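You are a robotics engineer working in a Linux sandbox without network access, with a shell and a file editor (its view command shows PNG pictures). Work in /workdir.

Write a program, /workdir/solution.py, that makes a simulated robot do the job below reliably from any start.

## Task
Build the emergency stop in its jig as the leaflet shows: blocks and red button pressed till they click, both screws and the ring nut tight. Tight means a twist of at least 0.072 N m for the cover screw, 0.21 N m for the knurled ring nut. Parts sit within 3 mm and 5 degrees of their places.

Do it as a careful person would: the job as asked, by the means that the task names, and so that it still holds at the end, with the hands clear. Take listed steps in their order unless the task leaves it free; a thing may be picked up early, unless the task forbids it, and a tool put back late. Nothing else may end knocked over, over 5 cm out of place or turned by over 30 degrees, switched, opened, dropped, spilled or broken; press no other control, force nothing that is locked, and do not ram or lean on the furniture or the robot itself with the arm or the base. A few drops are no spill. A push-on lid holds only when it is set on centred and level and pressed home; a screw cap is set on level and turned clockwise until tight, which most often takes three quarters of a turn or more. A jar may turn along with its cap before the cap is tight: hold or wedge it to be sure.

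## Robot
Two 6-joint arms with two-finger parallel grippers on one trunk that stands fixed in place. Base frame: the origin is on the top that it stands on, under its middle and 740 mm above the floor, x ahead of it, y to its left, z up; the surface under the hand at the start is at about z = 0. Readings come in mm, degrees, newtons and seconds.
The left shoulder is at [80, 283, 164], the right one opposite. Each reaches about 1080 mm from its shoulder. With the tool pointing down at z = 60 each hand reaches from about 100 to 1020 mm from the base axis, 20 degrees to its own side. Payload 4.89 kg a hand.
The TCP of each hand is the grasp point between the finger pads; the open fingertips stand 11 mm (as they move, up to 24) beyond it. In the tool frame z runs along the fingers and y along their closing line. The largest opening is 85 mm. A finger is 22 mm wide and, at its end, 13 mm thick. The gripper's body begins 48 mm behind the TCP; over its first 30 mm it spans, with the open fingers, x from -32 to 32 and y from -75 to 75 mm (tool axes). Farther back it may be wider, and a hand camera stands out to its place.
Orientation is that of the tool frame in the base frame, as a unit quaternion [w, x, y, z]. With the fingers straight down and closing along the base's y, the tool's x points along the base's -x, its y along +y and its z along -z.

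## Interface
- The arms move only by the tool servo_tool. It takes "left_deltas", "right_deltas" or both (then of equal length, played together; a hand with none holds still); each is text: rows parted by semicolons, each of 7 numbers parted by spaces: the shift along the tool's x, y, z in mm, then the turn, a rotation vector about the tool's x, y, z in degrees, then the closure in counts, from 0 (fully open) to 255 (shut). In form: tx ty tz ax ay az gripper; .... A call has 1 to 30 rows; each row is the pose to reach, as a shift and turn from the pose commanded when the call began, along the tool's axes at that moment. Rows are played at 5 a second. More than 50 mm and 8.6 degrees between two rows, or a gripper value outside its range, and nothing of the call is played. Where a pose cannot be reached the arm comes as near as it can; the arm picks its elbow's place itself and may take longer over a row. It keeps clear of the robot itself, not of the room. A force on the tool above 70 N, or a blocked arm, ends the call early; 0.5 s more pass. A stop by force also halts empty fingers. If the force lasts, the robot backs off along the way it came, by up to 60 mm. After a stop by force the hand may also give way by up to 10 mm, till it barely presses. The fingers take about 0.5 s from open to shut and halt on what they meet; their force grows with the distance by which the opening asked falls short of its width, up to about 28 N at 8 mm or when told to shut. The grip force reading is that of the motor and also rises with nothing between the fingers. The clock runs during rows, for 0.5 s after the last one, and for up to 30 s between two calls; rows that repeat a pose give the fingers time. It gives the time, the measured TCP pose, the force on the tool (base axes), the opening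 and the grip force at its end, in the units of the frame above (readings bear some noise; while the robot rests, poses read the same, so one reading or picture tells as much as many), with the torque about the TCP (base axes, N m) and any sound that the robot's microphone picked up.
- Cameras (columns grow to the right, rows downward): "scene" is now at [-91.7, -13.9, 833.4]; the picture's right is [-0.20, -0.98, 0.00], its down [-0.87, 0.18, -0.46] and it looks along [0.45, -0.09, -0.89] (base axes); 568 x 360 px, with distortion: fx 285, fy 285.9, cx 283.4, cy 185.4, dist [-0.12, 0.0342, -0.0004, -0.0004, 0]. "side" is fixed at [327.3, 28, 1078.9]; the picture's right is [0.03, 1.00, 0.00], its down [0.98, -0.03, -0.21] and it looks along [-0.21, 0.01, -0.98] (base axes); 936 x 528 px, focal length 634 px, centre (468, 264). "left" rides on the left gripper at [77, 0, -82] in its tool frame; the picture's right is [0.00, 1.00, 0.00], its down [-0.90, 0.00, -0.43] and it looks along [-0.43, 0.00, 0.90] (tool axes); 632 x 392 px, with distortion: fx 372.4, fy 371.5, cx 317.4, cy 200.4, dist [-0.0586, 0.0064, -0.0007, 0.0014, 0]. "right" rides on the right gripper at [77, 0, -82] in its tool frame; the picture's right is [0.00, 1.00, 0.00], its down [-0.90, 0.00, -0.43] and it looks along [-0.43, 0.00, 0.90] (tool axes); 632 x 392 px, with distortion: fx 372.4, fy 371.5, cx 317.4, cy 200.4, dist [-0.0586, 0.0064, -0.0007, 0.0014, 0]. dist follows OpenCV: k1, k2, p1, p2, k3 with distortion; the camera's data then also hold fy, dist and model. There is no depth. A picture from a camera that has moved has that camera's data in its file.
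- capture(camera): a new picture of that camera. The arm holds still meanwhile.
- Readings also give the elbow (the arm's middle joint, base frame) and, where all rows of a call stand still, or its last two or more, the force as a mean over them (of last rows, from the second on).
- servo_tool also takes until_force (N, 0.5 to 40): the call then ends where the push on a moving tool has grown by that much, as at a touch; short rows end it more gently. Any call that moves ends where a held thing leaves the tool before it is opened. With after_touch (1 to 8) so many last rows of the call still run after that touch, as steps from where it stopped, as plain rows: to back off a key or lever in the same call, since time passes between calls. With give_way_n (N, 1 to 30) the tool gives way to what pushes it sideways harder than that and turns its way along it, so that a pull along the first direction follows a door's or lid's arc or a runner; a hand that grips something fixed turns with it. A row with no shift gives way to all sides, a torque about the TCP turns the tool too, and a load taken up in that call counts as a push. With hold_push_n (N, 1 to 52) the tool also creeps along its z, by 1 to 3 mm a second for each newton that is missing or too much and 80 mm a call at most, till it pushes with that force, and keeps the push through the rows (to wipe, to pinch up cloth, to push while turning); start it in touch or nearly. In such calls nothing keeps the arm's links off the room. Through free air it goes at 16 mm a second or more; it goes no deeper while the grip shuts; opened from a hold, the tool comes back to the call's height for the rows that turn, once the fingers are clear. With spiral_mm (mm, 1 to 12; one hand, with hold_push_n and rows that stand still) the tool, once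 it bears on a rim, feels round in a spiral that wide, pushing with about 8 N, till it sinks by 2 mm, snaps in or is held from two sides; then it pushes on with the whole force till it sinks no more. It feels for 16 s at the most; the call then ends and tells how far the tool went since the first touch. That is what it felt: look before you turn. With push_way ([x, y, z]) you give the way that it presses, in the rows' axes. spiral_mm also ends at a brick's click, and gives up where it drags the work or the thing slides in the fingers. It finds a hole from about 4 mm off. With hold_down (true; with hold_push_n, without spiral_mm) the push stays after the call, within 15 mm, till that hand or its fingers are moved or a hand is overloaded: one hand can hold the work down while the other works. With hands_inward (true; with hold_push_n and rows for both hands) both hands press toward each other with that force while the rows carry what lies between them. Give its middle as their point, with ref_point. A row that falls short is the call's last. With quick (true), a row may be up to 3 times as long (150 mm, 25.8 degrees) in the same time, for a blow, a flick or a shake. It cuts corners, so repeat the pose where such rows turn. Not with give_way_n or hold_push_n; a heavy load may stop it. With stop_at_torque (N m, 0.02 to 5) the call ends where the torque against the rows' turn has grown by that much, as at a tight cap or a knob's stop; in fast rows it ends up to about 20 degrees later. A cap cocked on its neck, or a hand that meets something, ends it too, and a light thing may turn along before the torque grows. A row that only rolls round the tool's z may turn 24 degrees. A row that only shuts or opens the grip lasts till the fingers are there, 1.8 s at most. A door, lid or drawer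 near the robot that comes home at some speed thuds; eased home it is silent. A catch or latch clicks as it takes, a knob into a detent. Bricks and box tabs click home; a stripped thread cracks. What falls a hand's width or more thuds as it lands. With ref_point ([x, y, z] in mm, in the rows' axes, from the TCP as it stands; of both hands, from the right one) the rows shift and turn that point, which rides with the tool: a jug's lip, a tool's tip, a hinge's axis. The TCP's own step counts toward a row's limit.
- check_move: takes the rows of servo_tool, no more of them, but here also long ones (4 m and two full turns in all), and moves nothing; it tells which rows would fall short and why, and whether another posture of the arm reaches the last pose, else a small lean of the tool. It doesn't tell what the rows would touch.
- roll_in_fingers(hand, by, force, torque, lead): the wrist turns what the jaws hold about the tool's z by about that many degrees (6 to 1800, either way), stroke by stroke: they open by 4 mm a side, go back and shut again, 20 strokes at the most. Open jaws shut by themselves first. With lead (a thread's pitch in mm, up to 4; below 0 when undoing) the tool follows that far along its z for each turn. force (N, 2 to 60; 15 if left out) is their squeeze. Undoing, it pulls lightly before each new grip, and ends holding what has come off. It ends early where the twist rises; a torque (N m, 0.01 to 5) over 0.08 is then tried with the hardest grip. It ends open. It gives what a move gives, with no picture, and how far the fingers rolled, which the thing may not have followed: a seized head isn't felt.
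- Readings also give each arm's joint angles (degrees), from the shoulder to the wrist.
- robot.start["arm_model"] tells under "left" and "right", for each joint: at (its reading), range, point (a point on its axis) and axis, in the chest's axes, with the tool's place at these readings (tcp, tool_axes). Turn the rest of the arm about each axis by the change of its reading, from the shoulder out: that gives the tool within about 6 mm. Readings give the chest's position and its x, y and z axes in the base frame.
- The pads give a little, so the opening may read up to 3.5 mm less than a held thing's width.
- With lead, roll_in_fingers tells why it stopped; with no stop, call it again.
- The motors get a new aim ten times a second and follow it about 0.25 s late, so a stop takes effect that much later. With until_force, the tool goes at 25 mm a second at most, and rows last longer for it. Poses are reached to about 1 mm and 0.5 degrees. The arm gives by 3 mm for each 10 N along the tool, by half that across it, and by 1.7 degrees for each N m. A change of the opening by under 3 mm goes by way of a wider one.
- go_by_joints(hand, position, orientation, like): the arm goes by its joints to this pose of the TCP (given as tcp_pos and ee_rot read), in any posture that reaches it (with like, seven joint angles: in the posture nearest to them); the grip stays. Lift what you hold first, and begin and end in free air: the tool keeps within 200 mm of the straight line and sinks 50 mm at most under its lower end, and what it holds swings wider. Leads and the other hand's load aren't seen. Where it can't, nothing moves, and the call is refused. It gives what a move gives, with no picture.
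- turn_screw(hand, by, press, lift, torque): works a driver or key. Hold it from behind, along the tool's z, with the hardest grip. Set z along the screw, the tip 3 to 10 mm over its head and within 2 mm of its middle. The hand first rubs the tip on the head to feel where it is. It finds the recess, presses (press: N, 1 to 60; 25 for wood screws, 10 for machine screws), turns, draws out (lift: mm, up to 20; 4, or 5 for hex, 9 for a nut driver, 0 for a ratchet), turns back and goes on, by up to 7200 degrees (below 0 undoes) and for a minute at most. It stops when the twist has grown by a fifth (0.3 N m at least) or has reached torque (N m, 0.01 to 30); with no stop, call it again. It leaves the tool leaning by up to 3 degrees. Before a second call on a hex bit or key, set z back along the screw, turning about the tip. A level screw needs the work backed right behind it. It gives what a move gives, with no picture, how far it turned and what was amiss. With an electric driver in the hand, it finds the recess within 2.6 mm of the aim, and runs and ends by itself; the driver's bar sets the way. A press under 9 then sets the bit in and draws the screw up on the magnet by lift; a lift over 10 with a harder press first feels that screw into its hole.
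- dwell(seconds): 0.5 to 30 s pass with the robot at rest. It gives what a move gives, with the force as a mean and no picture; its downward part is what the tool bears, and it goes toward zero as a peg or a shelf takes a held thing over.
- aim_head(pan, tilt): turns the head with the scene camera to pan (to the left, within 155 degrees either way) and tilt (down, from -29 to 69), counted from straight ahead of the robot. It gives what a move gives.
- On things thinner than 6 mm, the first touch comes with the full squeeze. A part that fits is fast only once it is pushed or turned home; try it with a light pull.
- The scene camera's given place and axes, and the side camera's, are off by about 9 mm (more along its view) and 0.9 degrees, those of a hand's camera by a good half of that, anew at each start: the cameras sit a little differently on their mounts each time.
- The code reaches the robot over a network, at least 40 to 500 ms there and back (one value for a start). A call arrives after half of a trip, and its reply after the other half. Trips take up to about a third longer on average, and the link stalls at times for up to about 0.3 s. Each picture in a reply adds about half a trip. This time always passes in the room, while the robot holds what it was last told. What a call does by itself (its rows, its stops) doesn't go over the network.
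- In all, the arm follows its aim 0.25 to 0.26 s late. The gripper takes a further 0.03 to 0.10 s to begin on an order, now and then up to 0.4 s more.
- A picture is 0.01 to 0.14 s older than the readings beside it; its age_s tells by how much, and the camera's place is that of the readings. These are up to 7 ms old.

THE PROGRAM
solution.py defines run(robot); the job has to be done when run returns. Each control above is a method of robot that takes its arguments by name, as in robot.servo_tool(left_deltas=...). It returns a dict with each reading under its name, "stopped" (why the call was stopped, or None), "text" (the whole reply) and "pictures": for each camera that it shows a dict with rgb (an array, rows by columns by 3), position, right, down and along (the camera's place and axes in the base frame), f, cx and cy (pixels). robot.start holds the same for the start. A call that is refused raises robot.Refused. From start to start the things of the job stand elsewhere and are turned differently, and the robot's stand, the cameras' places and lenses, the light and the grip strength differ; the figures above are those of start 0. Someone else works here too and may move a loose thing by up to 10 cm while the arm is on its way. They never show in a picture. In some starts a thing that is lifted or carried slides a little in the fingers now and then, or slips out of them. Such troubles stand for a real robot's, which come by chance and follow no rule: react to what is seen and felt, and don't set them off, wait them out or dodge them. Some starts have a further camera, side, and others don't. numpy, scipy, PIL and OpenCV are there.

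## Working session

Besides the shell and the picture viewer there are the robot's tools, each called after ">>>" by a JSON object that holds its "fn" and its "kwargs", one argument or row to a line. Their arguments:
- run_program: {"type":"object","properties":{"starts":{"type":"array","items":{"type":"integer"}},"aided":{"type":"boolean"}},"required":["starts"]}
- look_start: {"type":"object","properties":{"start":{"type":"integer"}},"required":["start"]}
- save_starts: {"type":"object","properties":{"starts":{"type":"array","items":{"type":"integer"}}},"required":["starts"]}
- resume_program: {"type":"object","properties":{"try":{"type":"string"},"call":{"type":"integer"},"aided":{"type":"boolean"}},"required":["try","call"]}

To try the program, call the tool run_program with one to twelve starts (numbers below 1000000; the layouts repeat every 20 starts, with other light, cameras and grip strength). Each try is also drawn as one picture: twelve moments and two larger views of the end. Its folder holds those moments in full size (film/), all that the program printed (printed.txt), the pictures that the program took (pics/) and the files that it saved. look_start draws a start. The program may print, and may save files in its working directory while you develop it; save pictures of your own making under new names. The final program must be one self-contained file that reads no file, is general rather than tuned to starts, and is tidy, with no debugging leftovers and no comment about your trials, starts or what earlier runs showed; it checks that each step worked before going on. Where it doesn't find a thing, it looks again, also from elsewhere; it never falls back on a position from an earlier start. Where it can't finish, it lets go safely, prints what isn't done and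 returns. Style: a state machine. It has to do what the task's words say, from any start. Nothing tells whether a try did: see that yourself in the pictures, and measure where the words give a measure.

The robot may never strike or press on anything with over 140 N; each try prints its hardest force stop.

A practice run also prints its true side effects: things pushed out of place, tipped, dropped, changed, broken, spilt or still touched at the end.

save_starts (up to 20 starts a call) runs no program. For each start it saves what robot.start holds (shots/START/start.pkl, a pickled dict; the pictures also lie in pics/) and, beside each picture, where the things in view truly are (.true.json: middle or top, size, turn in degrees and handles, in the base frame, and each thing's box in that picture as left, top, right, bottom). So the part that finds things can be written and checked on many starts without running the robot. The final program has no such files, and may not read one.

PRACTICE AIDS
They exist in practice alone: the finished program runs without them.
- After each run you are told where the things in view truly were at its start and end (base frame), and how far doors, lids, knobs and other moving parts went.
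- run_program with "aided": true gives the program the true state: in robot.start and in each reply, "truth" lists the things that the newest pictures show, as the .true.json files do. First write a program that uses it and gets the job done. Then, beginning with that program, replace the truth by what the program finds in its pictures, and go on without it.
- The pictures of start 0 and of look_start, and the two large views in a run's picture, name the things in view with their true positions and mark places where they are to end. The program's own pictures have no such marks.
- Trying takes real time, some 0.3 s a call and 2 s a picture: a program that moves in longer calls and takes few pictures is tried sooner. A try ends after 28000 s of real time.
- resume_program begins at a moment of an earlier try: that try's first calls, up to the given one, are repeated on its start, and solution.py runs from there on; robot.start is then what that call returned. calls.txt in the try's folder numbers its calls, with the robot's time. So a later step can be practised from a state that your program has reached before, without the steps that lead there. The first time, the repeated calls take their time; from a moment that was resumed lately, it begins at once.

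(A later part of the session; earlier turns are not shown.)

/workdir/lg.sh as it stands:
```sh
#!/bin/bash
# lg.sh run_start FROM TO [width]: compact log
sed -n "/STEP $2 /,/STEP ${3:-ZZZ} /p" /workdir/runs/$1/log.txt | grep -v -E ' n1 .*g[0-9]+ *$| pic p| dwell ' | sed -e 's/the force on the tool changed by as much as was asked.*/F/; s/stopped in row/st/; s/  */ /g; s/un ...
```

>>> {"fn": "run_program", "kwargs": {
  "starts": [0,2,3,5,8,9,11,12,14,16,17,19],
  "aided": true
}}

```text
start 0: the program ran to its end; ended at 662 s after 256 calls; force stops 0; side effects: none; picture: runs/043_start0/film.png
truly, at the start (base frame, mm): switch cover middle [317.0, 147.0, 25.0], turned 95.0 degrees; legend ring middle [158.0, -165.0, 44.0], turned -90.0 degrees; contact block middle [142.0, 218.0, 21.0], turned 6.0 degrees; contact block middle [210.0, -35.0, 21.0], turned 177.0 degrees; terminal block middle [121.0, 266.0, 20.0], turned 94.0 degrees; knurled ring nut middle [147.0, -228.0, 36.0], turned 93.0 degrees; mushroom button middle [95.0, -245.0, 38.0], turned 90.0 degrees; leaflet middle [506.0, 51.0, 133.0], turned -87.0 degrees; cross screwdriver middle [295.0, -153.0, 15.0], turned -75.0 degrees
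truly, at the end (base frame, mm): switch cover middle [130.0, 51.0, 55.0], turned -90.0 degrees; legend ring middle [130.0, 52.0, 66.0], turned -91.0 degrees; contact block middle [142.0, 218.0, 21.0], turned 6.0 degrees; contact block middle [210.0, -35.0, 21.0], turned 177.0 degrees; terminal block middle [121.0, 266.0, 20.0], turned 94.0 degrees; cover screw middle [90.0, -150.0, 27.0], turned 90.0 degrees; cover screw middle [90.0, -190.0, 27.0], turned 90.0 degrees; knurled ring nut middle [130.0, 51.0, 78.0], turned -77.0 degrees; mushroom button middle [130.0, 51.0, 85.0], turned 24.0 degrees; switch case middle [130.0, 49.0, 20.0], turned -90.0 degrees; cross screwdriver middle [295.0, -153.0, 15.0], turned -75.0 degrees; leaflet middle [506.0, 51.0, 133.0], turned -87.0 degrees
Trouble with COVER: forced cover
Trouble with RING: forced legend ring
Trouble with NUT: forced ring nut
Trouble with BUTTON: forced red button
Trouble with BUTTON: the red button could not be passed from hand to hand
The emergency stop is built.

start 2: the program ran to its end; ended at 1602 s after 621 calls; force stops 0; side effects: none; picture: runs/043_start2/film.png
truly, at the start (base frame, mm): switch cover middle [32.0, -181.0, 25.0], turned 91.0 degrees; legend ring middle [142.0, 165.0, 44.0], turned 90.0 degrees; contact block middle [287.0, -156.0, 21.0], turned 77.0 degrees; contact block middle [-49.0, -133.0, 21.0], turned 75.0 degrees; terminal block middle [265.0, -93.0, 20.0], turned -158.0 degrees; cover screw middle [210.0, 150.0, 27.0], turned -90.0 degrees; cover screw middle [210.0, 190.0, 27.0], turned -90.0 degrees; knurled ring nut middle [141.0, 256.0, 36.0], turned -96.0 degrees; mushroom button middle [205.0, 245.0, 38.0], turned -90.0 degrees
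truly, at the end (base frame, mm): switch cover middle [169.0, -51.0, 55.0], turned 90.0 degrees; legend ring middle [168.0, -51.0, 66.0], turned 90.0 degrees; contact block middle [287.0, -156.0, 21.0], turned 77.0 degrees; contact block middle [-49.0, -133.0, 21.0], turned 75.0 degrees; terminal block middle [265.0, -93.0, 20.0], turned -158.0 degrees; cover screw middle [211.0, 149.0, 27.0], turned -89.0 degrees; cover screw middle [210.0, 190.0, 27.0], turned -90.0 degrees; knurled ring nut middle [169.0, -51.0, 74.0], turned -141.0 degrees; mushroom button middle [190.0, 75.0, 14.0], turned -97.0 degrees; cross screwdriver middle [57.0, 198.0, 15.0], turned 78.0 degrees; leaflet middle [-196.0, -12.0, 133.0], turned 90.0 degrees
Trouble with COVER: forced cover
Trouble with NUT: forced ring nut
Trouble with BUTTON: forced red button
Trouble with BUTTON: the red button is nowhere to be seen
Trouble with BUTTON: the red button is nowhere to be seen
Trouble with BUTTON: the red button is nowhere to be seen
Trouble with BUTTON: the red button is nowhere to be seen
Trouble with BUTTON: the red button is nowhere to be seen
GAVE UP BUTTON
Not done: the red button, the last look at the switch.

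start 3: the program ran to its end; ended at 1114 s after 411 calls; force stops 0; side effects: none; picture: runs/043_start3/film.png
truly, at the start (base frame, mm): switch cover middle [179.0, 265.0, 25.0], turned -65.0 degrees; legend ring middle [158.0, -165.0, 44.0], turned -90.0 degrees; contact block middle [16.0, 130.0, 21.0], turned -22.0 degrees; contact block middle [265.0, 68.0, 21.0], turned 130.0 degrees; terminal block middle [82.0, 302.0, 20.0], turned -158.0 degrees; knurled ring nut middle [161.0, -239.0, 36.0], turned 93.0 degrees; mushroom button middle [95.0, -245.0, 38.0], turned 90.0 degrees; leaflet middle [519.0, 36.0, 133.0], turned -95.0 degrees
truly, at the end (base frame, mm): switch cover middle [131.0, 51.0, 55.0], turned 90.0 degrees; legend ring middle [130.0, 50.0, 66.0], turned -85.0 degrees; contact block middle [16.0, 130.0, 21.0], turned -22.0 degrees; contact block middle [265.0, 68.0, 21.0], turned 130.0 degrees; terminal block middle [82.0, 302.0, 20.0], turned -158.0 degrees; cover screw middle [90.0, -150.0, 27.0], turned 90.0 degrees; cover screw middle [90.0, -190.0, 27.0], turned 90.0 degrees; knurled ring nut middle [131.0, 51.0, 78.0], turned -87.0 degrees; mushroom button middle [210.0, -134.0, 14.0], turned -60.0 degrees; cross screwdriver middle [256.0, -220.0, 15.0], turned -103.0 degrees; switch case middle [130.0, 49.0, 20.0], turned -90.0 degrees; leaflet middle [519.0, 36.0, 133.0], turned -95.0 degrees
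Trouble with COVER: the cover has left the right hand
Trouble with COVER: forced cover
Trouble with RING: forced legend ring
Trouble with RING: the legend ring has left the right hand
Trouble with BUTTON: forced red button
Trouble with BUTTON: no hand can bring the red button to its place
Trouble with BUTTON: the red button is nowhere to be seen
Trouble with BUTTON: no hand can bring the red button to its place
Trouble with BUTTON: the red button is nowhere to be seen
Trouble with BUTTON: no hand can bring the red button to its place
GAVE UP BUTTON
Not done: the red button, the last look at the switch.

start 5: the program ran to its end; ended at 2176 s after 823 calls; force stops 0; side effects: none; picture: runs/043_start5/film.png
truly, at the start (base frame, mm): switch cover middle [262.0, -1.0, 25.0], turned -163.0 degrees; legend ring middle [158.0, -165.0, 44.0], turned -90.0 degrees; contact block middle [211.0, 183.0, 21.0], turned 140.0 degrees; contact block middle [237.0, 118.0, 21.0], turned -125.0 degrees; terminal block middle [136.0, 287.0, 20.0], turned 73.0 degrees; knurled ring nut middle [161.0, -240.0, 36.0], turned 100.0 degrees; mushroom button middle [95.0, -245.0, 38.0], turned 90.0 degrees; leaflet middle [509.0, 141.0, 133.0], turned -88.0 degrees; cross screwdriver middle [365.0, -138.0, 15.0], turned -85.0 degrees
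truly, at the end (base frame, mm): switch cover middle [144.0, -150.0, 55.0], turned 127.0 degrees; legend ring middle [158.0, -167.0, 77.0], turned 106.0 degrees; contact block middle [211.0, 183.0, 21.0], turned 140.0 degrees; contact block middle [237.0, 118.0, 21.0], turned -125.0 degrees; terminal block middle [136.0, 287.0, 20.0], turned 73.0 degrees; knurled ring nut middle [161.0, -240.0, 36.0], turned 100.0 degrees; mushroom button middle [95.0, -245.0, 38.0], turned 90.0 degrees; switch case middle [130.0, 48.0, 20.0], turned -90.0 degrees
Trouble with RING: forced legend ring
Trouble with RING: the legend ring does not go into its place
Trouble with RING: the legend ring is nowhere to be seen
Trouble with RING: the legend ring is nowhere to be seen
Trouble with RING: the legend ring is nowhere to be seen
Trouble with RING: the legend ring is nowhere to be seen
GAVE UP RING
Not done: the legend ring, setting on the ring nut, tightening the ring nut, the red button, the last look at the switch.

start 8: the program ran to its end; ended at 482 s after 177 calls; force stops 0; side effects: none; picture: runs/043_start8/film.png
truly, at the start (base frame, mm): switch cover middle [85.0, -219.0, 25.0], turned 134.0 degrees; legend ring middle [142.0, 165.0, 44.0], turned 90.0 degrees; contact block middle [192.0, -266.0, 21.0], turned -154.0 degrees; contact block middle [253.0, -245.0, 21.0], turned -23.0 degrees; terminal block middle [268.0, -116.0, 20.0], turned 136.0 degrees; knurled ring nut middle [152.0, 226.0, 36.0], turned -90.0 degrees; mushroom button middle [205.0, 245.0, 38.0], turned -90.0 degrees
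truly, at the end (base frame, mm): switch cover middle [171.0, -49.0, 55.0], turned 90.0 degrees; legend ring middle [171.0, -50.0, 66.0], turned 90.0 degrees; contact block middle [192.0, -266.0, 21.0], turned -154.0 degrees; contact block middle [253.0, -245.0, 21.0], turned -23.0 degrees; terminal block middle [268.0, -116.0, 20.0], turned 136.0 degrees; cover screw middle [210.0, 150.0, 27.0], turned -90.0 degrees; cover screw middle [210.0, 190.0, 27.0], turned -90.0 degrees; knurled ring nut middle [171.0, -49.0, 74.0], turned 14.0 degrees; mushroom button middle [171.0, -49.0, 85.0], turned -85.0 degrees; switch case middle [170.0, -48.0, 20.0], turned 90.0 degrees; leaflet middle [-177.0, -96.0, 133.0], turned 90.0 degrees; cross screwdriver middle [31.0, 228.0, 15.0], turned 77.0 degrees
Trouble with COVER: the cover has left the left hand
Trouble with COVER: forced cover
Trouble with NUT: forced ring nut
The emergency stop is built.

start 9: the program ran to its end; ended at 393 s after 154 calls; force stops 0; side effects: none; picture: runs/043_start9/film.png
truly, at the start (base frame, mm): switch cover middle [253.0, 82.0, 25.0], turned -176.0 degrees; legend ring middle [158.0, -165.0, 44.0], turned -90.0 degrees; contact block middle [170.0, -72.0, 21.0], turned 49.0 degrees; contact block middle [210.0, 144.0, 21.0], turned -85.0 degrees; terminal block middle [132.0, 257.0, 20.0], turned 60.0 degrees; knurled ring nut middle [148.0, -249.0, 36.0], turned 96.0 degrees; mushroom button middle [95.0, -245.0, 38.0], turned 90.0 degrees; leaflet middle [517.0, 28.0, 133.0], turned -77.0 degrees; cross screwdriver middle [290.0, -219.0, 15.0], turned -64.0 degrees
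truly, at the end (base frame, mm): switch cover middle [131.0, 51.0, 55.0], turned -90.0 degrees; legend ring middle [131.0, 50.0, 66.0], turned -89.0 degrees; contact block middle [170.0, -72.0, 21.0], turned 49.0 degrees; contact block middle [210.0, 144.0, 21.0], turned -85.0 degrees; terminal block middle [132.0, 257.0, 20.0], turned 60.0 degrees; cover screw middle [90.0, -150.0, 27.0], turned 90.0 degrees; cover screw middle [90.0, -190.0, 27.0], turned 90.0 degrees; knurled ring nut middle [131.0, 51.0, 78.0], turned 96.0 degrees; mushroom button middle [131.0, 51.0, 85.0], turned 102.0 degrees; switch case middle [130.0, 49.0, 20.0], turned -90.0 degrees; cross screwdriver middle [290.0, -219.0, 15.0], turned -64.0 degrees; leaflet middle [517.0, 28.0, 133.0], turned -77.0 degrees
Trouble with COVER: forced cover
Trouble with BUTTON: forced red button
The emergency stop is built.

start 11: the program ran to its end; ended at 1321 s after 456 calls; force stops 0; side effects: none; picture: runs/043_start11/film.png
truly, at the start (base frame, mm): switch cover middle [306.0, -444.0, 25.0], turned 21.0 degrees; legend ring middle [192.0, 115.0, 44.0], turned 90.0 degrees; contact block middle [83.0, -195.0, 21.0], turned -59.0 degrees; contact block middle [179.0, -215.0, 21.0], turned 24.0 degrees; terminal block middle [58.0, -111.0, 20.0], turned -163.0 degrees; knurled ring nut middle [196.0, 195.0, 36.0], turned -89.0 degrees; mushroom button middle [255.0, 195.0, 38.0], turned -90.0 degrees; switch case middle [220.0, -99.0, 20.0], turned 90.0 degrees
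truly, at the end (base frame, mm): switch cover middle [219.0, -101.0, 55.0], turned 90.0 degrees; legend ring middle [219.0, -101.0, 66.0], turned 88.0 degrees; contact block middle [83.0, -195.0, 21.0], turned -59.0 degrees; contact block middle [179.0, -215.0, 21.0], turned 24.0 degrees; terminal block middle [58.0, -111.0, 20.0], turned -163.0 degrees; cover screw middle [260.0, 100.0, 27.0], turned -90.0 degrees; cover screw middle [260.0, 140.0, 27.0], turned -90.0 degrees; knurled ring nut middle [219.0, -101.0, 78.0], turned 122.0 degrees; mushroom button middle [260.0, 5.0, 14.0], turned -120.0 degrees; switch case middle [219.0, -99.0, 20.0], turned 90.0 degrees; cross screwdriver middle [99.0, 131.0, 15.0], turned 89.0 degrees
Trouble with COVER: forced cover
Trouble with COVER: the cover could not be passed from hand to hand
Trouble with RING: forced legend ring
Trouble with BUTTON: forced red button
Trouble with BUTTON: no hand can bring the red button to its place
Trouble with BUTTON: the red button is nowhere to be seen
Trouble with BUTTON: no hand can bring the red button to its place
Trouble with BUTTON: the red button is nowhere to be seen
Trouble with BUTTON: no hand can bring the red button to its place
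GAVE UP BUTTON
Not done: the red button, the last look at the switch.

start 12: the program ran to its end; ended at 840 s after 345 calls; force stops 0; side effects: none; picture: runs/043_start12/film.png
truly, at the start (base frame, mm): switch cover middle [234.0, 420.0, 25.0], turned -156.0 degrees; legend ring middle [158.0, -165.0, 44.0], turned -90.0 degrees; contact block middle [227.0, 179.0, 21.0], turned -34.0 degrees; contact block middle [-6.0, 283.0, 21.0], turned 9.0 degrees; terminal block middle [93.0, 201.0, 20.0], turned -178.0 degrees; cover screw middle [90.0, -150.0, 27.0], turned 90.0 degrees; cover screw middle [90.0, -190.0, 27.0], turned 90.0 degrees; knurled ring nut middle [164.0, -254.0, 36.0], turned -58.0 degrees; mushroom button middle [95.0, -245.0, 38.0], turned 90.0 degrees; leaflet middle [477.0, 12.0, 133.0], turned -87.0 degrees; cross screwdriver middle [253.0, -75.0, 15.0], turned -101.0 degrees; switch case middle [130.0, 49.0, 20.0], turned -90.0 degrees
truly, at the end (base frame, mm): switch cover middle [162.0, 125.0, 43.0], turned -122.0 degrees; legend ring middle [130.0, 37.0, 36.0], turned 61.0 degrees; contact block middle [227.0, 179.0, 21.0], turned -34.0 degrees; contact block middle [-6.0, 283.0, 21.0], turned 9.0 degrees; terminal block middle [93.0, 201.0, 20.0], turned -178.0 degrees; cover screw middle [90.0, -150.0, 27.0], turned 90.0 degrees; cover screw middle [90.0, -190.0, 27.0], turned 90.0 degrees; knurled ring nut middle [164.0, -254.0, 36.0], turned -58.0 degrees; mushroom button middle [95.0, -245.0, 38.0], turned 90.0 degrees; switch case middle [130.0, 48.0, 20.0], turned -90.0 degrees; cross screwdriver middle [253.0, -75.0, 15.0], turned -101.0 degrees; leaflet middle [477.0, 12.0, 133.0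], turned -87.0 degrees
Trouble with COVER: forced cover
Trouble with RING: the legend ring does not go into its place
Trouble with RING: forced legend ring
Trouble with RING: the legend ring is not seen in its seat
Trouble with RING: the legend ring is not seen in its seat
Trouble with RING: the legend ring is not seen in its seat
Trouble with RING: the legend ring is not seen in its seat
GAVE UP RING
Not done: the legend ring, setting on the ring nut, tightening the ring nut, the red button, the last look at the switch.

start 14: the program ran to its end; ended at 1118 s after 445 calls; force stops 0; side effects: none; picture: runs/043_start14/film.png
truly, at the start (base frame, mm): switch cover middle [271.0, 350.0, 25.0], turned -1.0 degrees; legend ring middle [158.0, -65.0, 44.0], turned -90.0 degrees; contact block middle [280.0, 128.0, 21.0], turned -174.0 degrees; contact block middle [-4.0, 159.0, 21.0], turned 168.0 degrees; terminal block middle [24.0, 259.0, 20.0], turned -56.0 degrees; knurled ring nut middle [161.0, -132.0, 36.0], turned 89.0 degrees; mushroom button middle [95.0, -145.0, 38.0], turned 90.0 degrees; leaflet middle [449.0, 42.0, 133.0], turned -82.0 degrees; cross screwdriver middle [246.0, -111.0, 15.0], turned -81.0 degrees; switch case middle [130.0, 149.0, 20.0], turned -90.0 degrees
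truly, at the end (base frame, mm): switch cover middle [131.0, 150.0, 55.0], turned 90.0 degrees; legend ring middle [95.0, 172.0, 44.0], turned 104.0 degrees; contact block middle [280.0, 128.0, 21.0], turned -174.0 degrees; contact block middle [-4.0, 159.0, 21.0], turned 168.0 degrees; terminal block middle [24.0, 259.0, 20.0], turned -56.0 degrees; knurled ring nut middle [161.0, -132.0, 36.0], turned 89.0 degrees; mushroom button middle [95.0, -145.0, 38.0], turned 90.0 degrees; switch case middle [130.0, 148.0, 20.0], turned -90.0 degrees
Trouble with COVER: forced cover
Trouble with RING: forced legend ring
Trouble with RING: the left arm was stopped on its way
Trouble with emptying the left hand: the legend ring has left the left hand
Trouble with RING: the legend ring is nowhere to be seen
Trouble with RING: the legend ring is nowhere to be seen
Trouble with RING: the legend ring is nowhere to be seen
Trouble with RING: the legend ring is nowhere to be seen
GAVE UP RING
Not done: the legend ring, setting on the ring nut, tightening the ring nut, the red button, the last look at the switch.

start 16: the program ran to its end; ended at 433 s after 160 calls; force stops 0; side effects: none; picture: runs/043_start16/film.png
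truly, at the start (base frame, mm): switch cover middle [90.0, -115.0, 25.0], turned 49.0 degrees; legend ring middle [192.0, 215.0, 44.0], turned 90.0 degrees; contact block middle [253.0, -402.0, 21.0], turned -58.0 degrees; contact block middle [317.0, -174.0, 21.0], turned 114.0 degrees; terminal block middle [218.0, 97.0, 20.0], turned 54.0 degrees; knurled ring nut middle [188.0, 280.0, 36.0], turned -126.0 degrees; mushroom button middle [255.0, 295.0, 38.0], turned -90.0 degrees
truly, at the end (base frame, mm): switch cover middle [220.0, 0.0, 55.0], turned 90.0 degrees; legend ring middle [220.0, -1.0, 66.0], turned 90.0 degrees; contact block middle [253.0, -402.0, 21.0], turned -58.0 degrees; contact block middle [317.0, -174.0, 21.0], turned 114.0 degrees; terminal block middle [199.0, 102.0, 6.0], turned -48.0 degrees; cover screw middle [260.0, 200.0, 27.0], turned -90.0 degrees; cover screw middle [260.0, 240.0, 27.0], turned -90.0 degrees; knurled ring nut middle [220.0, 0.0, 78.0], turned 97.0 degrees; mushroom button middle [220.0, 0.0, 85.0], turned 64.0 degrees; switch case middle [220.0, 1.0, 20.0], turned 90.0 degrees; cross screwdriver middle [81.0, 238.0, 15.0], turned 72.0 degrees; leaflet middle [-174.0, 49.0, 133.0], turned 86.0 degrees
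Trouble with COVER: forced cover
Trouble with BUTTON: forced red button
The emergency stop is built.

start 17: the program ran to its end; ended at 1424 s after 577 calls; force stops 0; side effects: none; picture: runs/043_start17/film.png
truly, at the start (base frame, mm): switch cover middle [267.0, -263.0, 25.0], turned -63.0 degrees; legend ring middle [142.0, 165.0, 44.0], turned 90.0 degrees; contact block middle [315.0, -386.0, 21.0], turned 92.0 degrees; contact block middle [105.0, -292.0, 21.0], turned 167.0 degrees; terminal block middle [84.0, -178.0, 20.0], turned 117.0 degrees; knurled ring nut middle [146.0, 248.0, 36.0], turned 27.0 degrees; mushroom button middle [205.0, 245.0, 38.0], turned -90.0 degrees; switch case middle [170.0, -49.0, 20.0], turned 90.0 degrees
truly, at the end (base frame, mm): switch cover middle [170.0, -50.0, 55.0], turned -90.0 degrees; legend ring middle [170.0, -49.0, 66.0], turned 89.0 degrees; contact block middle [315.0, -386.0, 21.0], turned 92.0 degrees; contact block middle [105.0, -292.0, 21.0], turned 167.0 degrees; terminal block middle [84.0, -178.0, 20.0], turned 117.0 degrees; cover screw middle [210.0, 150.0, 27.0], turned -90.0 degrees; cover screw middle [210.0, 190.0, 27.0], turned -90.0 degrees; knurled ring nut middle [167.0, -7.0, 71.0], turned -154.0 degrees; mushroom button middle [205.0, 245.0, 38.0], turned -90.0 degrees; switch case middle [170.0, -48.0, 20.0], turned 90.0 degrees; cross screwdriver middle [23.0, 206.0, 15.0], turned 63.0 degrees
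Trouble with COVER: forced cover
Trouble with RING: forced legend ring
Trouble with NUT: forced ring nut
Trouble with NUT: the ring nut is nowhere to be seen
Trouble with NUT: no hand can bring the ring nut to its place
Trouble with NUT: the ring nut is nowhere to be seen
Trouble with NUT: the ring nut is nowhere to be seen
Trouble with NUT: the ring nut is nowhere to be seen
GAVE UP NUT
Not done: setting on the ring nut, tightening the ring nut, the red button, the last look at the switch.

start 19: the program ran to its end; ended at 1853 s after 611 calls; force stops 0; side effects: none; picture: runs/043_start19/film.png
truly, at the start (base frame, mm): switch cover middle [161.0, 244.0, 25.0], turned -97.0 degrees; legend ring middle [158.0, -165.0, 44.0], turned -90.0 degrees; contact block middle [334.0, 222.0, 21.0], turned 28.0 degrees; contact block middle [234.0, 153.0, 21.0], turned -123.0 degrees; terminal block middle [270.0, 2.0, 20.0], turned -40.0 degrees; knurled ring nut middle [155.0, -238.0, 36.0], turned 91.0 degrees; mushroom button middle [95.0, -245.0, 38.0], turned 90.0 degrees; leaflet middle [512.0, 101.0, 133.0], turned -82.0 degrees; cross screwdriver middle [237.0, -174.0, 15.0], turned -99.0 degrees
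truly, at the end (base frame, mm): switch cover middle [148.0, 185.0, 34.0], turned 137.0 degrees; legend ring middle [158.0, -165.0, 44.0], turned -90.0 degrees; contact block middle [334.0, 222.0, 21.0], turned 28.0 degrees; contact block middle [234.0, 153.0, 21.0], turned -123.0 degrees; terminal block middle [270.0, 2.0, 20.0], turned -40.0 degrees; knurled ring nut middle [155.0, -238.0, 36.0], turned 91.0 degrees; mushroom button middle [95.0, -245.0, 38.0], turned 90.0 degrees; switch case middle [130.0, 48.0, 20.0], turned -90.0 degrees
Trouble with COVER: forced cover
Trouble with COVER: the cover is nowhere to be seen
solution.py:427: RuntimeWarning: divide by zero encountered in divide
  heading = np.arctan2(d[:, 1], d[:, 0]) + s * np.arcsin(np.minimum(WRIST_OFFSET / radius, 1))
Trouble with COVER: the cover is nowhere to be seen
Trouble with COVER: no hand can bring the cover to its place
Trouble with COVER: the cover is nowhere to be seen
Trouble with COVER: the cover is nowhere to be seen
GAVE UP COVER
Not done: the cover, setting in the first screw, running the first screw down, setting in the second screw, running the second screw down, tightening the first screw, tightening the second screw, putting the screwdriver back, the legend ring, setting on the ring nut, tightening the ring nut, the red button, the last look at the switch.
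```

```bash
cd /workdir; for r in runs/043_start*; do echo "$(basename $r): $(grep END $r/log.txt)"; grep -B1 'SPIRAL' $r/log.txt | grep -v '^--' | sed -E 's/.*spiral_mm.: 3\}/   /; s/  +/ /g' | cut -c1-230; done
```

```text
043_start0: END call 256 t662 real 1241
 the right tool went since the first touch: [-1.4, 1.2, -15.9] | stopped in row 2 (right hand): it sank and bears again, or is held from two sides; the commanded pose is now the measured one
SPIRAL legend ring True [ 1.5 -1. 0. ] [-0.4 0.8 -0.4] [-0.8 0. -1.3] 5
 the right tool went since the first touch: [-0.2, 1.2, -4.9] | stopped in row 2 (right hand): it sank and bears again, or is held from two sides; the commanded pose is now the measured one
SPIRAL legend ring False [-1.2 -1.7 0. ] [-1.4 0.6 10.2] [ 0.7 -0.7 1. ] 9
 the left tool went since the first touch: [-2.3, -0.7, -7.5] | stopped in row 2 (left hand): it sank and bears again, or is held from two sides; the commanded pose is now the measured one
SPIRAL ring nut True [ 1.7 -0.4 0. ] [-0.5 -1.1 3.9] [ 0. -0.4 0.8] 5
043_start11: END call 456 t1321 real 1654
 the right tool went since the first touch: [0.7, -1.0, 0.5] | stopped in row 2 (right hand): it sank and bears again, or is held from two sides; the commanded pose is now the measured one
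SPIRAL legend ring False [-1.8 -0.1 0. ] [ 0.1 -1.5 3.3] [0.3 1.1 0.9] 15
 the right tool went since the first touch: [1.2, 0.1, -12.7] | stopped in row 2 (right hand): it sank and bears again, or is held from two sides; the commanded pose is now the measured one
SPIRAL legend ring False [-2.1 0.3 0. ] [-1.5 0.6 2.8] [-0.3 -0.9 1.7] 6
043_start12: END call 345 t839 real 1179
 the right tool went since the first touch: [-0.3, -2.0, -0.7]
SPIRAL legend ring False [0.1 1.8 0. ] [ 0.2 -0.5 3.3] [ 0.3 -0.4 3.9] 17
043_start14: END call 445 t1118 real 1336
 the left tool went since the first touch: [-0.3, 1.2, -16.0] | stopped in row 2 (left hand): it sank and bears again, or is held from two sides; the commanded pose is now the measured one
SPIRAL legend ring True [ 0.9 -1.6 0. ] [ 1.2 -0.2 0. ] [0.7 0.5 0.3] 5
 the left tool went since the first touch: [0.6, -1.6, -15.9] | stopped in row 2 (left hand): it sank and bears again, or is held from two sides; the commanded pose is now the measured one
SPIRAL legend ring True [-0.1 2.1 0. ] [ 0.9 -0.2 -0.2] [0.2 1.7 0.1] 6
043_start16: END call 160 t433 real 633
043_start17: END call 577 t1424 real 1723
 the right tool went since the first touch: [-0.6, 0.8, -15.3] | stopped in row 2 (right hand): it sank and bears again, or is held from two sides; the commanded pose is now the measured one
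SPIRAL legend ring True [ 0.9 -1.5 0. ] [ 1. -0.7 0.4] [-1.3 -1.3 1.2] 6
 the right tool went since the first touch: [0.3, 0.2, -6.6] | stopped in row 2 (right hand): it sank and bears again, or is held from two sides; the commanded pose is now the measured one
SPIRAL legend ring False [-2.1 -0.1 0. ] [-1.6 0.5 9. ] [0.6 0.1 0.1] 8
043_start19: END call 611 t1853 real 2291
043_start2: END call 621 t1602 real 2070
 the right tool went since the first touch: [1.0, 0.1, -11.9] | stopped in row 2 (right hand): it sank and bears again, or is held from two sides; the commanded pose is now the measured one
SPIRAL ring nut True [-1.7 0.6 0. ] [-0.1 -0.2 -0.5] [-0.9 -1.2 0.8] 12
 the right tool went since the first touch: [2.3, 0.7, -11.9] | stopped in row 2 (right hand): it sank and bears again, or is held from two sides; the commanded pose is now the measured one
SPIRAL ring nut True [-2.1 -0.2 0. ] [-0.4 0.3 -0.8] [-0.6 -0.3 0.5] 6
 the right tool went since the first touch: [2.7, 1.3, -12.0] | stopped in row 2 (right hand): it sank and bears again, or is held from two sides; the commanded pose is now the measured one
SPIRAL ring nut True [-2.2 -1. 0. ] [ 0.5 0.2 -0.9] [0.2 0.7 0.2] 9
043_start3: END call 411 t1114 real 1539
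 the right tool went since the first touch: [0.1, -0.6, -15.9] | stopped in row 2 (right hand): it sank and bears again, or is held from two sides; the commanded pose is now the measured one
SPIRAL legend ring True [0.7 1.7 0. ] [ 0.8 1.2 -0.2] [ 0. 0.1 -0.1] 14
 the right tool went since the first touch: [1.8, -1.1, -16.0] | stopped in row 2 (right hand): it sank and bears again, or is held from two sides; the commanded pose is now the measured one
SPIRAL legend ring True [-2. 0.6 0. ] [-0.2 -0.2 -0.5] [0.2 0.2 1.2] 6
043_start5: END call 823 t2176 real 2561
 the left tool went since the first touch: [0.2, 2.7, -12.7] | stopped in row 2 (left hand): it sank and bears again, or is held from two sides; the commanded pose is now the measured one
SPIRAL legend ring False [ 0.7 -1.7 0. ] [ 2.4 -0. 3. ] [-0.1 0.7 0.3] 6
 the left tool went since the first touch: [2.0, 0.4, -12.8] | stopped in row 2 (left hand): it sank and bears again, or is held from two sides; the commanded pose is now the measured one
SPIRAL legend ring False [-1.7 -1.3 0. ] [ 0.4 -1.1 3.3] [-1.9 0.3 1.2] 5
043_start8: END call 177 t482 real 804
 the right tool went since the first touch: [0.6, 2.7, -11.9] | stopped in row 2 (right hand): it sank and bears again, or is held from two sides; the commanded pose is now the measured one
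SPIRAL ring nut True [ 0.4 -1.8 0. ] [ 1. 1.2 -0.3] [-0.2 1. -0.1] 7
 the right tool went since the first touch: [-2.5, 1.2, -11.9] | stopped in row 2 (right hand): it sank and bears again, or is held from two sides; the commanded pose is now the measured one
SPIRAL ring nut True [ 1.8 -1.1 0. ] [-0.7 0.4 -0.7] [-0.3 0.1 0.6] 7
 the right tool went since the first touch: [-2.7, 1.0, -11.9] | stopped in row 2 (right hand): it sank and bears again, or is held from two sides; the commanded pose is now the measured one
SPIRAL ring nut True [ 2.3 -0.8 0. ] [-0.1 0.6 -0.8] [ 0.6 -0.1 0.4] 8
043_start9: END call 154 t393 real 656
```

```bash
cd /workdir && ./lg.sh 043_start12 RING NUT 200 | grep -v -E 'finds|spot' | head -48
```

```text
STEP RING call 73 t196 real 317
 grip legend ring right y90 l0 w54 o72.0 c70 end [130.1 49.9 84.5] y90 l0
 #74 t212 r n7 [ 159.1 -167.3 137.3] y90 l0.3 F[-0.6 0.2 -0.5] w72.4 g0 
 confirm legend ring [ 158.3 -164.9 44. ] y89.8 t0 TRUE [ 158. -165. 44.] y-90.0 t0 err [0.3 0.1 0. ]
 #76 t219 r n19 [ 158.2 -163.9 62.2] y90 l0.2 F[-1.1 -0.1 -0.4] w72.4 g0 {'uf': 4} 
 #79 t223 r n3 [ 158.7 -164.8 61.5] y90 l0.2 F[-0.9 0.3 -0.1] w53.9 g33 
 #80 t224 r n5 [ 157.7 -163.8 105.3] y90 l0.2 F[ 0. 0.2 -0.2] w53.9 g33 
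 #81 t228 r n9 [129.8 50.6 113.6] y90 l0.3 F[ 0.1 -0.4 -0.6] w53.9 g32 
 held legend ring d[-1. -0.2 -2.2] rot[ 5.4 -0.2 0. ] a0.86 at[-1.1 -0.4 17.2] tilt 5.7 TRUE [130. 51. 99.] y-86.0 t6 err [ 0.1 0.7 -0.6]
 case [0.24, -0.0, 0.0] -0.05
 #84 t231 r n4 [131.6 48.6 100. ] y90 l5.2 F[ 0.1 0.8 -1. ] w53.9 g32 {'uf': 3.0} 
 #86 t235 r n16 [132.2 49.1 87.1] y90 l5.2 F[-0.9 0.2 0.3] w53.9 g32 {'uf': 4} st 11 (right hand): F
 #87 t236 r n9 [132.3 49.1 87. ] y90 l5.4 F[ 0. -0.5 2.2] w53.9 g32 {'uf': 8} st 4 (right hand): F
 TAP legend ring False from [ 0.4 -0.4 18.9] to [1. 0.3 5.8] tool[-0.3 -1. -0.1]
 #88 t238 r n3 [131.8 48.1 100.7] y90 l5.4 F[0.3 0. 0.2] w53.9 g32 
 #90 t242 r n16 [131.4 49.2 86.9] y90 l5.4 F[ 0.2 -1. 0.6] w53.9 g32 {'uf': 4} st 11 (right hand): F
 #91 t243 r n8 [131.5 49.1 86.8] y90 l5.3 F[0.7 0.4 2.4] w53.9 g32 {'uf': 8} st 4 (right hand): F
 TAP legend ring False from [-0.1 0.5 19.4] to [0.3 0.3 5.6] tool[-0.3 -0.3 -0. ]
 #92 t244 r n3 [131.2 48.8 100.7] y90 l5.4 F[0.6 0. 0.3] w53.9 g32 
 #94 t248 r n16 [132.5 48.5 86.9] y90 l5.4 F[-0.2 -0.4 0.3] w53.9 g32 {'uf': 4} st 11 (right hand): F
 #95 t250 r n8 [132.1 48.8 86.8] y90 l5.4 F[-0.2 0.8 1.7] w53.9 g32 {'uf': 8} st 4 (right hand): F
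 TAP legend ring False from [-0. -0.1 19.3] to [ 0.8 -0. 5.6] tool[ 0. -0.8 -0.1]
 #96 t267 r n2 [131.5 51.6 86.8] y87 l5.3 F[-2. -5.7 4.8] w53.9 g32 {hp: 4, 'spiral_mm': 3} the right tool went since the first touch: [0.4, 2.5, -0.1]
 #97 t270 r n8 [132.5 57.1 99.6] y88 l5.7 F[-0.2 -0.7 -0.8] w53.9 g32 {'give_way_n': 1.5} 
 #100 t273 r n16 [132. 49.3 98.9] y89 l5.5 F[0.7 0.2 0.5] w53.9 g32 {'uf': 4} st 3 (right hand): F
 TAP legend ring False from [ 0.6 0.7 18. ] to [ 0.7 0.5 17.7] tool[-0.5 -0.7 -0.1]
 #103 t276 r n16 [130.7 48.8 99.3] y90 l5.5 F[-0.6 -0.2 0.4] w53.9 g32 {'uf': 4} st 3 (right hand): F
 TAP legend ring False from [-0.7 0.1 18.6] to [-0.6 -0. 18.1] tool[0. 0.6 0.1]
 #106 t280 r n16 [132.7 48.3 99.3] y90 l5.3 F[-0.1 -0.5 1. ] w53.9 g32 {'uf': 4} st 3 (right hand): F
 TAP legend ring False from [ 0.3 -0.9 18.8] to [ 1.5 -0.7 18.1] tool[ 0.7 -1.5 -0.1]
 #109 t283 r n16 [131. 49.6 99.2] y90 l5.5 F[-1. 0. -0.1] w53.9 g32 {'uf': 4} st 2 (right hand): F
 TAP legend ring False from [-0.4 0.8 19. ] to [-0.3 0.8 18. ] tool[-0.8 0.3 0. ]
 #110 t300 r n2 [128.9 47.6 99. ] y90 l5.3 F[0.9 0.2 3.3] w53.9 g32 {hp: 4, 'spiral_mm': 3} the right tool went since the first touch: [-1.5, -1.7, -0.1]
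 #113 t303 r n16 [131.3 48.4 99.2] y89 l5.3 F[0.5 0.3 0.6] w53.9 g32 {'uf': 4} st 3 (right hand): F
 TAP legend ring False from [ 0.5 -1. 18.6] to [ 0.1 -0.4 18. ] tool[ 0.4 -0.1 -0. ]
 #115 t306 r n3 [130.2 48.3 112.8] y89 l5.3 F[ 0.2 1.2 -1. ] w53.9 g32 
 held legend ring d[-0.1 -0. 0.1] rot[-0. -0.5 -0. ] a0.87 at[-1.2 -0.5 17.3] tilt 0.7 TRUE [129. 49. 98.] y-87.0 t1 err [ 0.1 0.5 -0.5]
 case [-0.45, -0.2, 0.0] -0.09
 #118 t309 r n4 [131.1 47.9 99.9] y90 l5.5 F[ 0.3 -0.3 0.1] w53.9 g32 {'uf': 3.0} 
 #120 t311 r n16 [131.3 48.2 99.2] y90 l5.5 F[-0.3 0.4 1.4] w53.9 g32 {'uf': 4} st 3 (right hand): F
 TAP legend ring False from [-0.1 -1.1 18.7] to [ 0.1 -0.8 17.9] tool[ 0.8 -0.1 0. ]
 #123 t314 r n16 [129.6 49.5 99.2] y90 l5.6 F[ 0.3 0.7 -0.8] w53.9 g32 {'uf': 4} st 2 (right hand): F
 TAP legend ring False from [-1.8 0.6 18.8] to [-1.7 0.6 17.9] tool[-0.6 1.7 0.2]
 #126 t318 r n16 [131.8 47.9 99.1] y90 l5.4 F[ 0.2 -0.2 0.6] w53.9 g32 {'uf': 4} st 4 (right hand): F
 TAP legend ring False from [ 0.3 -0.8 18.9] to [ 0.6 -0.9 17.8] tool[ 0.9 -0.6 -0. ]
 #127 t335 r n2 [129.4 50. 96.5] y89 l5.2 F[ 0.8 -1.5 4.3] w53.9 g32 {hp: 4, 'spiral_mm': 3} the right tool went since the first touch: [-2.3, 2.2, -2.7]
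 #130 t339 r n16 [132.1 50.5 96.4] y90 l5.2 F[0.3 0.2 0.4] w53.9 g32 {'uf': 4} st 5 (right hand): F
 TAP legend ring False from [ 0.8 1.1 18.9] to [ 0.9 1.6 15.1] tool[-1.6 -0.9 -0.1]
```

```bash
cd /workdir && ./lg.sh 043_start5 RING NUT 200 | grep -E 'TAP|held|SPIRAL|PRINT|FORCED|confirm|grip' | head -30;  ./lg.sh 043_start11 RING NUT 200 | grep -E 'TAP|held|SPIRAL|PRINT|FORCED|confirm|grip' | head -30
```

```text
 grip legend ring right y90 l0 w54 o72.0 c70 end [130. 50. 84.5] y90 l0
 confirm legend ring None
 grip legend ring right y-90 l0 w54 o72.0 c68 end [130. 50. 84.5] y-90 l0
 confirm legend ring [ 157.9 -165.3 44. ] y90.2 t0 TRUE [ 158. -165. 44.] y-90.0 t0 err [-0.1 -0.3 0. ]
FORCED DROP legend ring [126.9 52.5 118.7]
PRINT Trouble with RING: forced legend ring
 grip legend ring None
 grip legend ring left y91 l8 w54 o72.0 c118 end [129.8 55.3 83.7] y91 l17
 confirm legend ring [130.1 29.3 77.2] y-2.3 t25 TRUE [130. 29. 77.] y-91.0 t25 err [0.1 0.3 0.2]
 held legend ring d[-0.2 0. 0.3] rot[-0.7 0.3 -0.1] a0.91 at[-1.4 0. 20.1] tilt 0.4 TRUE [131. 50. 98.] y-88.0 t0 err [0.3 0.1 0.1]
 TAP legend ring False from [ 1.6 -2.6 18.7] to [ 1.6 -3.2 15.8] tool[ 3.1 -1.6 1. ]
SPIRAL legend ring False [ 0.7 -1.7 0. ] [ 2.4 -0. 3. ] [-0.1 0.7 0.3] 6
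 held legend ring d[ 0.1 0. -0.1] rot[-0.2 -0.3 -0. ] a0.87 at[-1.4 0.1 19.9] tilt 0.8 TRUE [132. 48. 98.] y-88.0 t1 err [0.2 0.1 0.1]
 TAP legend ring False from [-0.4 -2.1 20.2] to [ 0.1 -1.7 16.1] tool[ 1.6 -0. 0.5]
SPIRAL legend ring False [-1.7 -1.3 0. ] [ 0.4 -1.1 3.3] [-1.9 0.3 1.2] 5
 held legend ring d[-0. -0. 0.1] rot[-0.1 -0.1 -0. ] a0.86 at[-1.4 0. 20. ] tilt 0.4 TRUE [131. 50. 97.] y-88.0 t1 err [-0.4 -0.1 0.2]
 TAP legend ring False from [-0.1 -0.4 19.4] to [-0.7 -0.4 2.6] tool[0.4 0.7 0.1]
 TAP legend ring False from [ 0.4 -0.2 18.7] to [ 0.1 -0.6 2.7] tool[ 0.6 -0.1 0.2]
 TAP legend ring False from [ 0.4 -1.7 19. ] to [-0.1 -0.8 2.8] tool[0.8 0.1 0.2]
 TAP legend ring False from [ 1.1 -0.3 17.9] to [ 1.3 -0.5 6.5] tool[ 0.5 -1.2 0.2]
 TAP legend ring False from [-0.9 -0.9 19.2] to [-1.6 -1.2 4.1] tool[1.1 1.6 0.3]
 TAP legend ring False from [ 1.2 -1.4 18.9] to [ 2. -1.7 6.5] tool[ 1.7 -2. 0.6]
 TAP legend ring False from [-0.7 1. 18.8] to [0.5 1.1 6.5] tool[-1.1 -0.5 -0.3]
 TAP legend ring False from [ 0.5 -2.1 18.4] to [ 1.1 -2.7 6.4] tool[ 2.6 -1. 0.8]
 held legend ring d[-0.1 -0. 0.3] rot[ 0.3 -0.2 0. ] a0.77 at[-1.5 -0. 20.3] tilt 0.4 TRUE [129. 47. 98.] y-88.0 t0 err [ 0.3 0.8 -0.9]
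 TAP legend ring False from [ 0. 1.4 19.5] to [-0.1 -0.1 6. ] tool[0.1 0.1 0. ]
 TAP legend ring False from [-0.3 0.4 19.6] to [-0. 0.9 5.9] tool[-0.8 -0. -0.3]
 TAP legend ring False from [ 0.4 -1.1 19.5] to [ 1.3 -1.9 6.2] tool[ 1.8 -1.2 0.6]
 TAP legend ring False from [ 0.1 0.5 19.1] to [0.2 0.4 7. ] tool[-0.4 -0.2 -0.1]
 TAP legend ring False from [-2. 0.1 18.7] to [-1.2 0.5 6.8] tool[-0.5 1.2 -0.2]
 grip legend ring left y90 l0 w54 o72.0 c70 end [ 220. -100.1 84.5] y90 l0
 confirm legend ring [192. 114.9 44. ] y90.1 t0 TRUE [192. 115. 44.] y90.0 t0 err [-0. -0.1 0. ]
FORCED DROP legend ring [ 219.9 -100.9 113.8]
PRINT Trouble with RING: forced legend ring
 grip legend ring None
 grip legend ring right y90 l55 w54 o72.0 c195 end [ 220.2 -106.5 83.3] y91 l22
 confirm legend ring [210.9 -38.1 44.6] y-0.4 t77 TRUE [211. -38. 45.] y94.0 t76 err [-0.1 -0.1 -0.4]
 held legend ring d[ 0.9 -0. 2.3] rot[ 0.7 0.1 -0. ] a0.83 at[ 1.1 -0.1 21.3] tilt 0.7 TRUE [221. -99. 98.] y88.0 t1 err [-0. -0. -0.7]
 TAP legend ring False from [-2.5 -1. 18.5] to [-2.4 -0.4 15.5] tool[ 0.3 2.4 -0.1]
SPIRAL legend ring False [-1.8 -0.1 0. ] [ 0.1 -1.5 3.3] [0.3 1.1 0.9] 15
 held legend ring d[ 0. -0. 0.] rot[-0. -0.3 0. ] a0.83 at[ 1.1 -0.1 21.3] tilt 0.9 TRUE [ 219. -103. 97.] y86.0 t1 err [0.7 0.3 0.1]
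 TAP legend ring False from [-2.2 0.5 19.3] to [-2.4 0.9 15.6] tool[-0.9 2.3 0.4]
SPIRAL legend ring False [-2.1 0.3 0. ] [-1.5 0.6 2.8] [-0.3 -0.9 1.7] 6
 held legend ring d[-0. 0. 0.] rot[ 0. -0.2 -0. ] a0.78 at[ 1.1 -0.1 21.4] tilt 0.3 TRUE [ 220. -101. 98.] y89.0 t0 err [-0.2 -0.1 -0.5]
 TAP legend ring False from [-0.8 -0.7 20. ] to [-0. -0.2 15.7] tool[ 0.2 0.1 -0.1]
 TAP legend ring False from [-1.9 0.5 18.6] to [-1.3 -0.6 15.3] tool[ 0.5 1.3 -0.2]
 TAP legend ring False from [-1.9 -0.8 19.8] to [-0.8 -0.3 2.7] tool[ 0.2 0.8 -0.1]
```

```bash
cd /workdir && for s in 2 8 0 17; do echo == $s; ./lg.sh 043_start$s NUT BUTTON 200 | grep -E 'TAP|held|SPIRAL|PRINT|FORCED|confirm|grip|examine|heard' | head -24; done
```

```text
== 2
 grip ring nut right y0 l0 w32 o50.0 c22 end [170.1 -50.1 99. ] y-150 l0
 confirm ring nut [141.2 256.1 35.5] y90.1 t0 TRUE [141. 256. 36.] y-96.0 t0 err [ 0.2 0.1 -0.5]
FORCED DROP ring nut [149.9 143.3 107.3]
PRINT Trouble with NUT: forced ring nut
 examine ring nut [212.8 144.4 35.6] y90.6 t1 TRUE [213. 144. 36.] y178.0 t180 err [-0.2 0.4 -0.4]
 grip ring nut right y31 l0 w32 o50.0 c12 end [170.3 -50.3 99. ] y90 l1
 confirm ring nut [212.9 144.6 35.5] y90.6 t1 TRUE [213. 144. 36.] y178.0 t180 err [-0.1 0.6 -0.5]
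 held ring nut d[-0.5 -0. 0.5] rot[-0.6 -1. 0. ] a0.88 at[-0.8 -0. 26.2] tilt 1.0 TRUE [169. -49. 102.] y-141.0 t179 err [-0.2 1.1 -0.5]
 TAP ring nut False from [-1.5 0.8 15.4] to [-1.6 1.3 11.5] tool[-1.3 1.6 0. ]
SPIRAL ring nut True [-1.7 0.6 0. ] [-0.1 -0.2 -0.5] [-0.9 -1.2 0.8] 12
 held ring nut d[-0.2 -0. 0.3] rot[-0.1 -0.1 0. ] a0.82 at[-1. -0. 26.5] tilt 0.4 TRUE [171. -50. 101.] y-141.0 t180 err [ 0. 1.1 -0.6]
 TAP ring nut False from [-2.7 0.1 14.8] to [-2.8 0.8 11.1] tool[-0.8 2.8 -0. ]
SPIRAL ring nut True [-2.1 -0.2 0. ] [-0.4 0.3 -0.8] [-0.6 -0.3 0.5] 6
 held ring nut d[-0.1 -0. 0.1] rot[ 0. -0.4 0. ] a0.82 at[-1.2 -0. 26.6] tilt 0.4 TRUE [170. -50. 103.] y-141.0 t180 err [-0.2 1.4 -0.1]
 TAP ring nut False from [-4.5 -1.4 14. ] to [-3.3 -1.5 11.3] tool[1.5 3.4 0. ]
SPIRAL ring nut True [-2.2 -1. 0. ] [ 0.5 0.2 -0.9] [0.2 0.7 0.2] 9
== 8
 grip ring nut right y0 l0 w32 o50.0 c14 end [170. -49.9 99. ] y-150 l0
 confirm ring nut [152.1 225.8 35.5] y89.8 t0 TRUE [152. 226. 36.] y-90.0 t0 err [ 0.1 -0.2 -0.5]
FORCED DROP ring nut [166.7 -9.7 117.2]
PRINT Trouble with NUT: forced ring nut
 examine ring nut [166. 58.4 5.5] y0.1 t0 TRUE [166. 58. 6.] y-76.0 t180 err [ 0. 0.4 -0.5]
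 grip ring nut right y90 l0 w32 o50.0 c7 end [170. -49.9 99. ] y180 l0
 confirm ring nut [166.1 58.5 5.5] y0.1 t0 TRUE [166. 58. 6.] y-76.0 t180 err [ 0.1 0.5 -0.5]
 held ring nut d[-0.5 -0.1 0.4] rot[0. 0. 0.] a0.91 at[-0.9 -0.1 26.3] tilt 0.2 TRUE [170. -50. 101.] y14.0 t180 err [-0.5 -0.4 -0.4]
 TAP ring nut False from [ 0.4 -2.8 15.3] to [ 0.5 -1.7 11.5] tool[0.5 1.7 0. ]
SPIRAL ring nut True [ 0.4 -1.8 0. ] [ 1. 1.2 -0.3] [-0.2 1. -0.1] 7
 held ring nut d[-0.2 0. 0.3] rot[-0.2 -0.2 0. ] a0.91 at[-1.2 -0.1 26.6] tilt 0.6 TRUE [172. -49. 102.] y14.0 t180 err [-1.3 -0.3 -0.8]
 TAP ring nut False from [ 2.7 -0.1 14.3] to [ 2.4 -0.3 11.3] tool[2.4 0.3 0. ]
SPIRAL ring nut True [ 1.8 -1.1 0. ] [-0.7 0.4 -0.7] [-0.3 0.1 0.6] 7
 held ring nut d[-0.1 -0. 0.1] rot[-0.1 0. 0. ] a0.91 at[-1.2 -0.1 26.7] tilt 0.6 TRUE [171. -50. 102.] y14.0 t180 err [-1.5 0.3 -1. ]
 TAP ring nut False from [ 3.2 0.4 15.5] to [ 3.1 0. 11.1] tool[ 3.1 -0. 0. ]
SPIRAL ring nut True [ 2.3 -0.8 0. ] [-0.1 0.6 -0.8] [ 0.6 -0.1 0.4] 8
== 0
 grip ring nut left y0 l0 w32 o50.0 c22 end [130. 50. 99.] y180 l0
 confirm ring nut [ 147.5 -227.6 35.5] y89.7 t0 TRUE [ 147. -228. 36.] y93.0 t0 err [ 0.5 0.4 -0.5]
 #143 t337 l n8 [139.1 -81.9 111.6] y-94 l0.5 F[-0.1 0.1 0.4] w46.7 g0 heard: thud
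FORCED DROP ring nut [139.1 -81.9 111.6]
PRINT Trouble with NUT: forced ring nut
 examine ring nut [137.3 -99.1 5.5] y0.1 t0 TRUE [137. -99. 6.] y13.0 t0 err [ 0.3 -0.1 -0.5]
 grip ring nut left y-90 l0 w32 o50.0 c7 end [130. 50. 99.] y180 l0
 confirm ring nut [136.9 -99.4 5.5] y0.1 t0 TRUE [137. -99. 6.] y13.0 t0 err [-0.1 -0.4 -0.5]
 held ring nut d[-0.6 0.2 0.5] rot[ 0.5 0.1 -0. ] a0.82 at[-0.9 0.1 26.1] tilt 0.5 TRUE [131. 50. 102.] y-77.0 t0 err [-1.2 -0.4 -0.9]
 TAP ring nut False from [ 0.8 1.5 15.4] to [ 0.6 0.5 11.6] tool[ 0.6 -0.5 -0. ]
SPIRAL ring nut True [ 1.7 -0.4 0. ] [-0.5 -1.1 3.9] [ 0. -0.4 0.8] 5
 held ring nut d[-0.1 0.1 0.2] rot[ 0.3 0.1 -0. ] a0.75 at[-1. 0.1 26.3] tilt 0.4 TRUE [129. 50. 102.] y-77.0 t0 err [-0.5 0.2 -1.1]
 TAP ring nut True from [-2.5 0.1 14.3] to [-1.8 0.1 3.8] tool[-1.8 -0.1 0. ]
 held ring nut d[-0.1 -0. 0.1] rot[ 0.1 -0. -0. ] a0.72 at[-1. 0.1 26.4] tilt 0.4 TRUE [128. 50. 102.] y-77.0 t0 err [-1.3 -0.1 -0.7]
 TAP ring nut True from [-0.9 2. 14.5] to [-0.7 1. 4.2] tool[-0.7 -1. -0. ]
== 17
 grip ring nut right y0 l0 w32 o50.0 c15 end [170.1 -49.9 99. ] y-150 l0
 confirm ring nut [145.5 248. 35.5] y89.9 t0 TRUE [146. 248. 36.] y27.0 t0 err [-0.5 -0. -0.5]
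FORCED DROP ring nut [169.1 -27.6 120.5]
PRINT Trouble with NUT: forced ring nut
 examine ring nut None
 examine ring nut None
PRINT Trouble with NUT: the ring nut is nowhere to be seen
 examine ring nut [-380.7 393.6 16. ] y175.8 t90 TRUE [167. -7. 71.] y-154.0 t8 err [-547.7 400.6 -55. ]
 grip ring nut None
 grip ring nut None
 grip ring nut None
 grip ring nut None
PRINT Trouble with NUT: no hand can bring the ring nut to its place
 examine ring nut None
 examine ring nut None
 examine ring nut None
PRINT Trouble with NUT: the ring nut is nowhere to be seen
 examine ring nut None
 examine ring nut None
 examine ring nut None
PRINT Trouble with NUT: the ring nut is nowhere to be seen
 examine ring nut None
 examine ring nut None
 examine ring nut None
```

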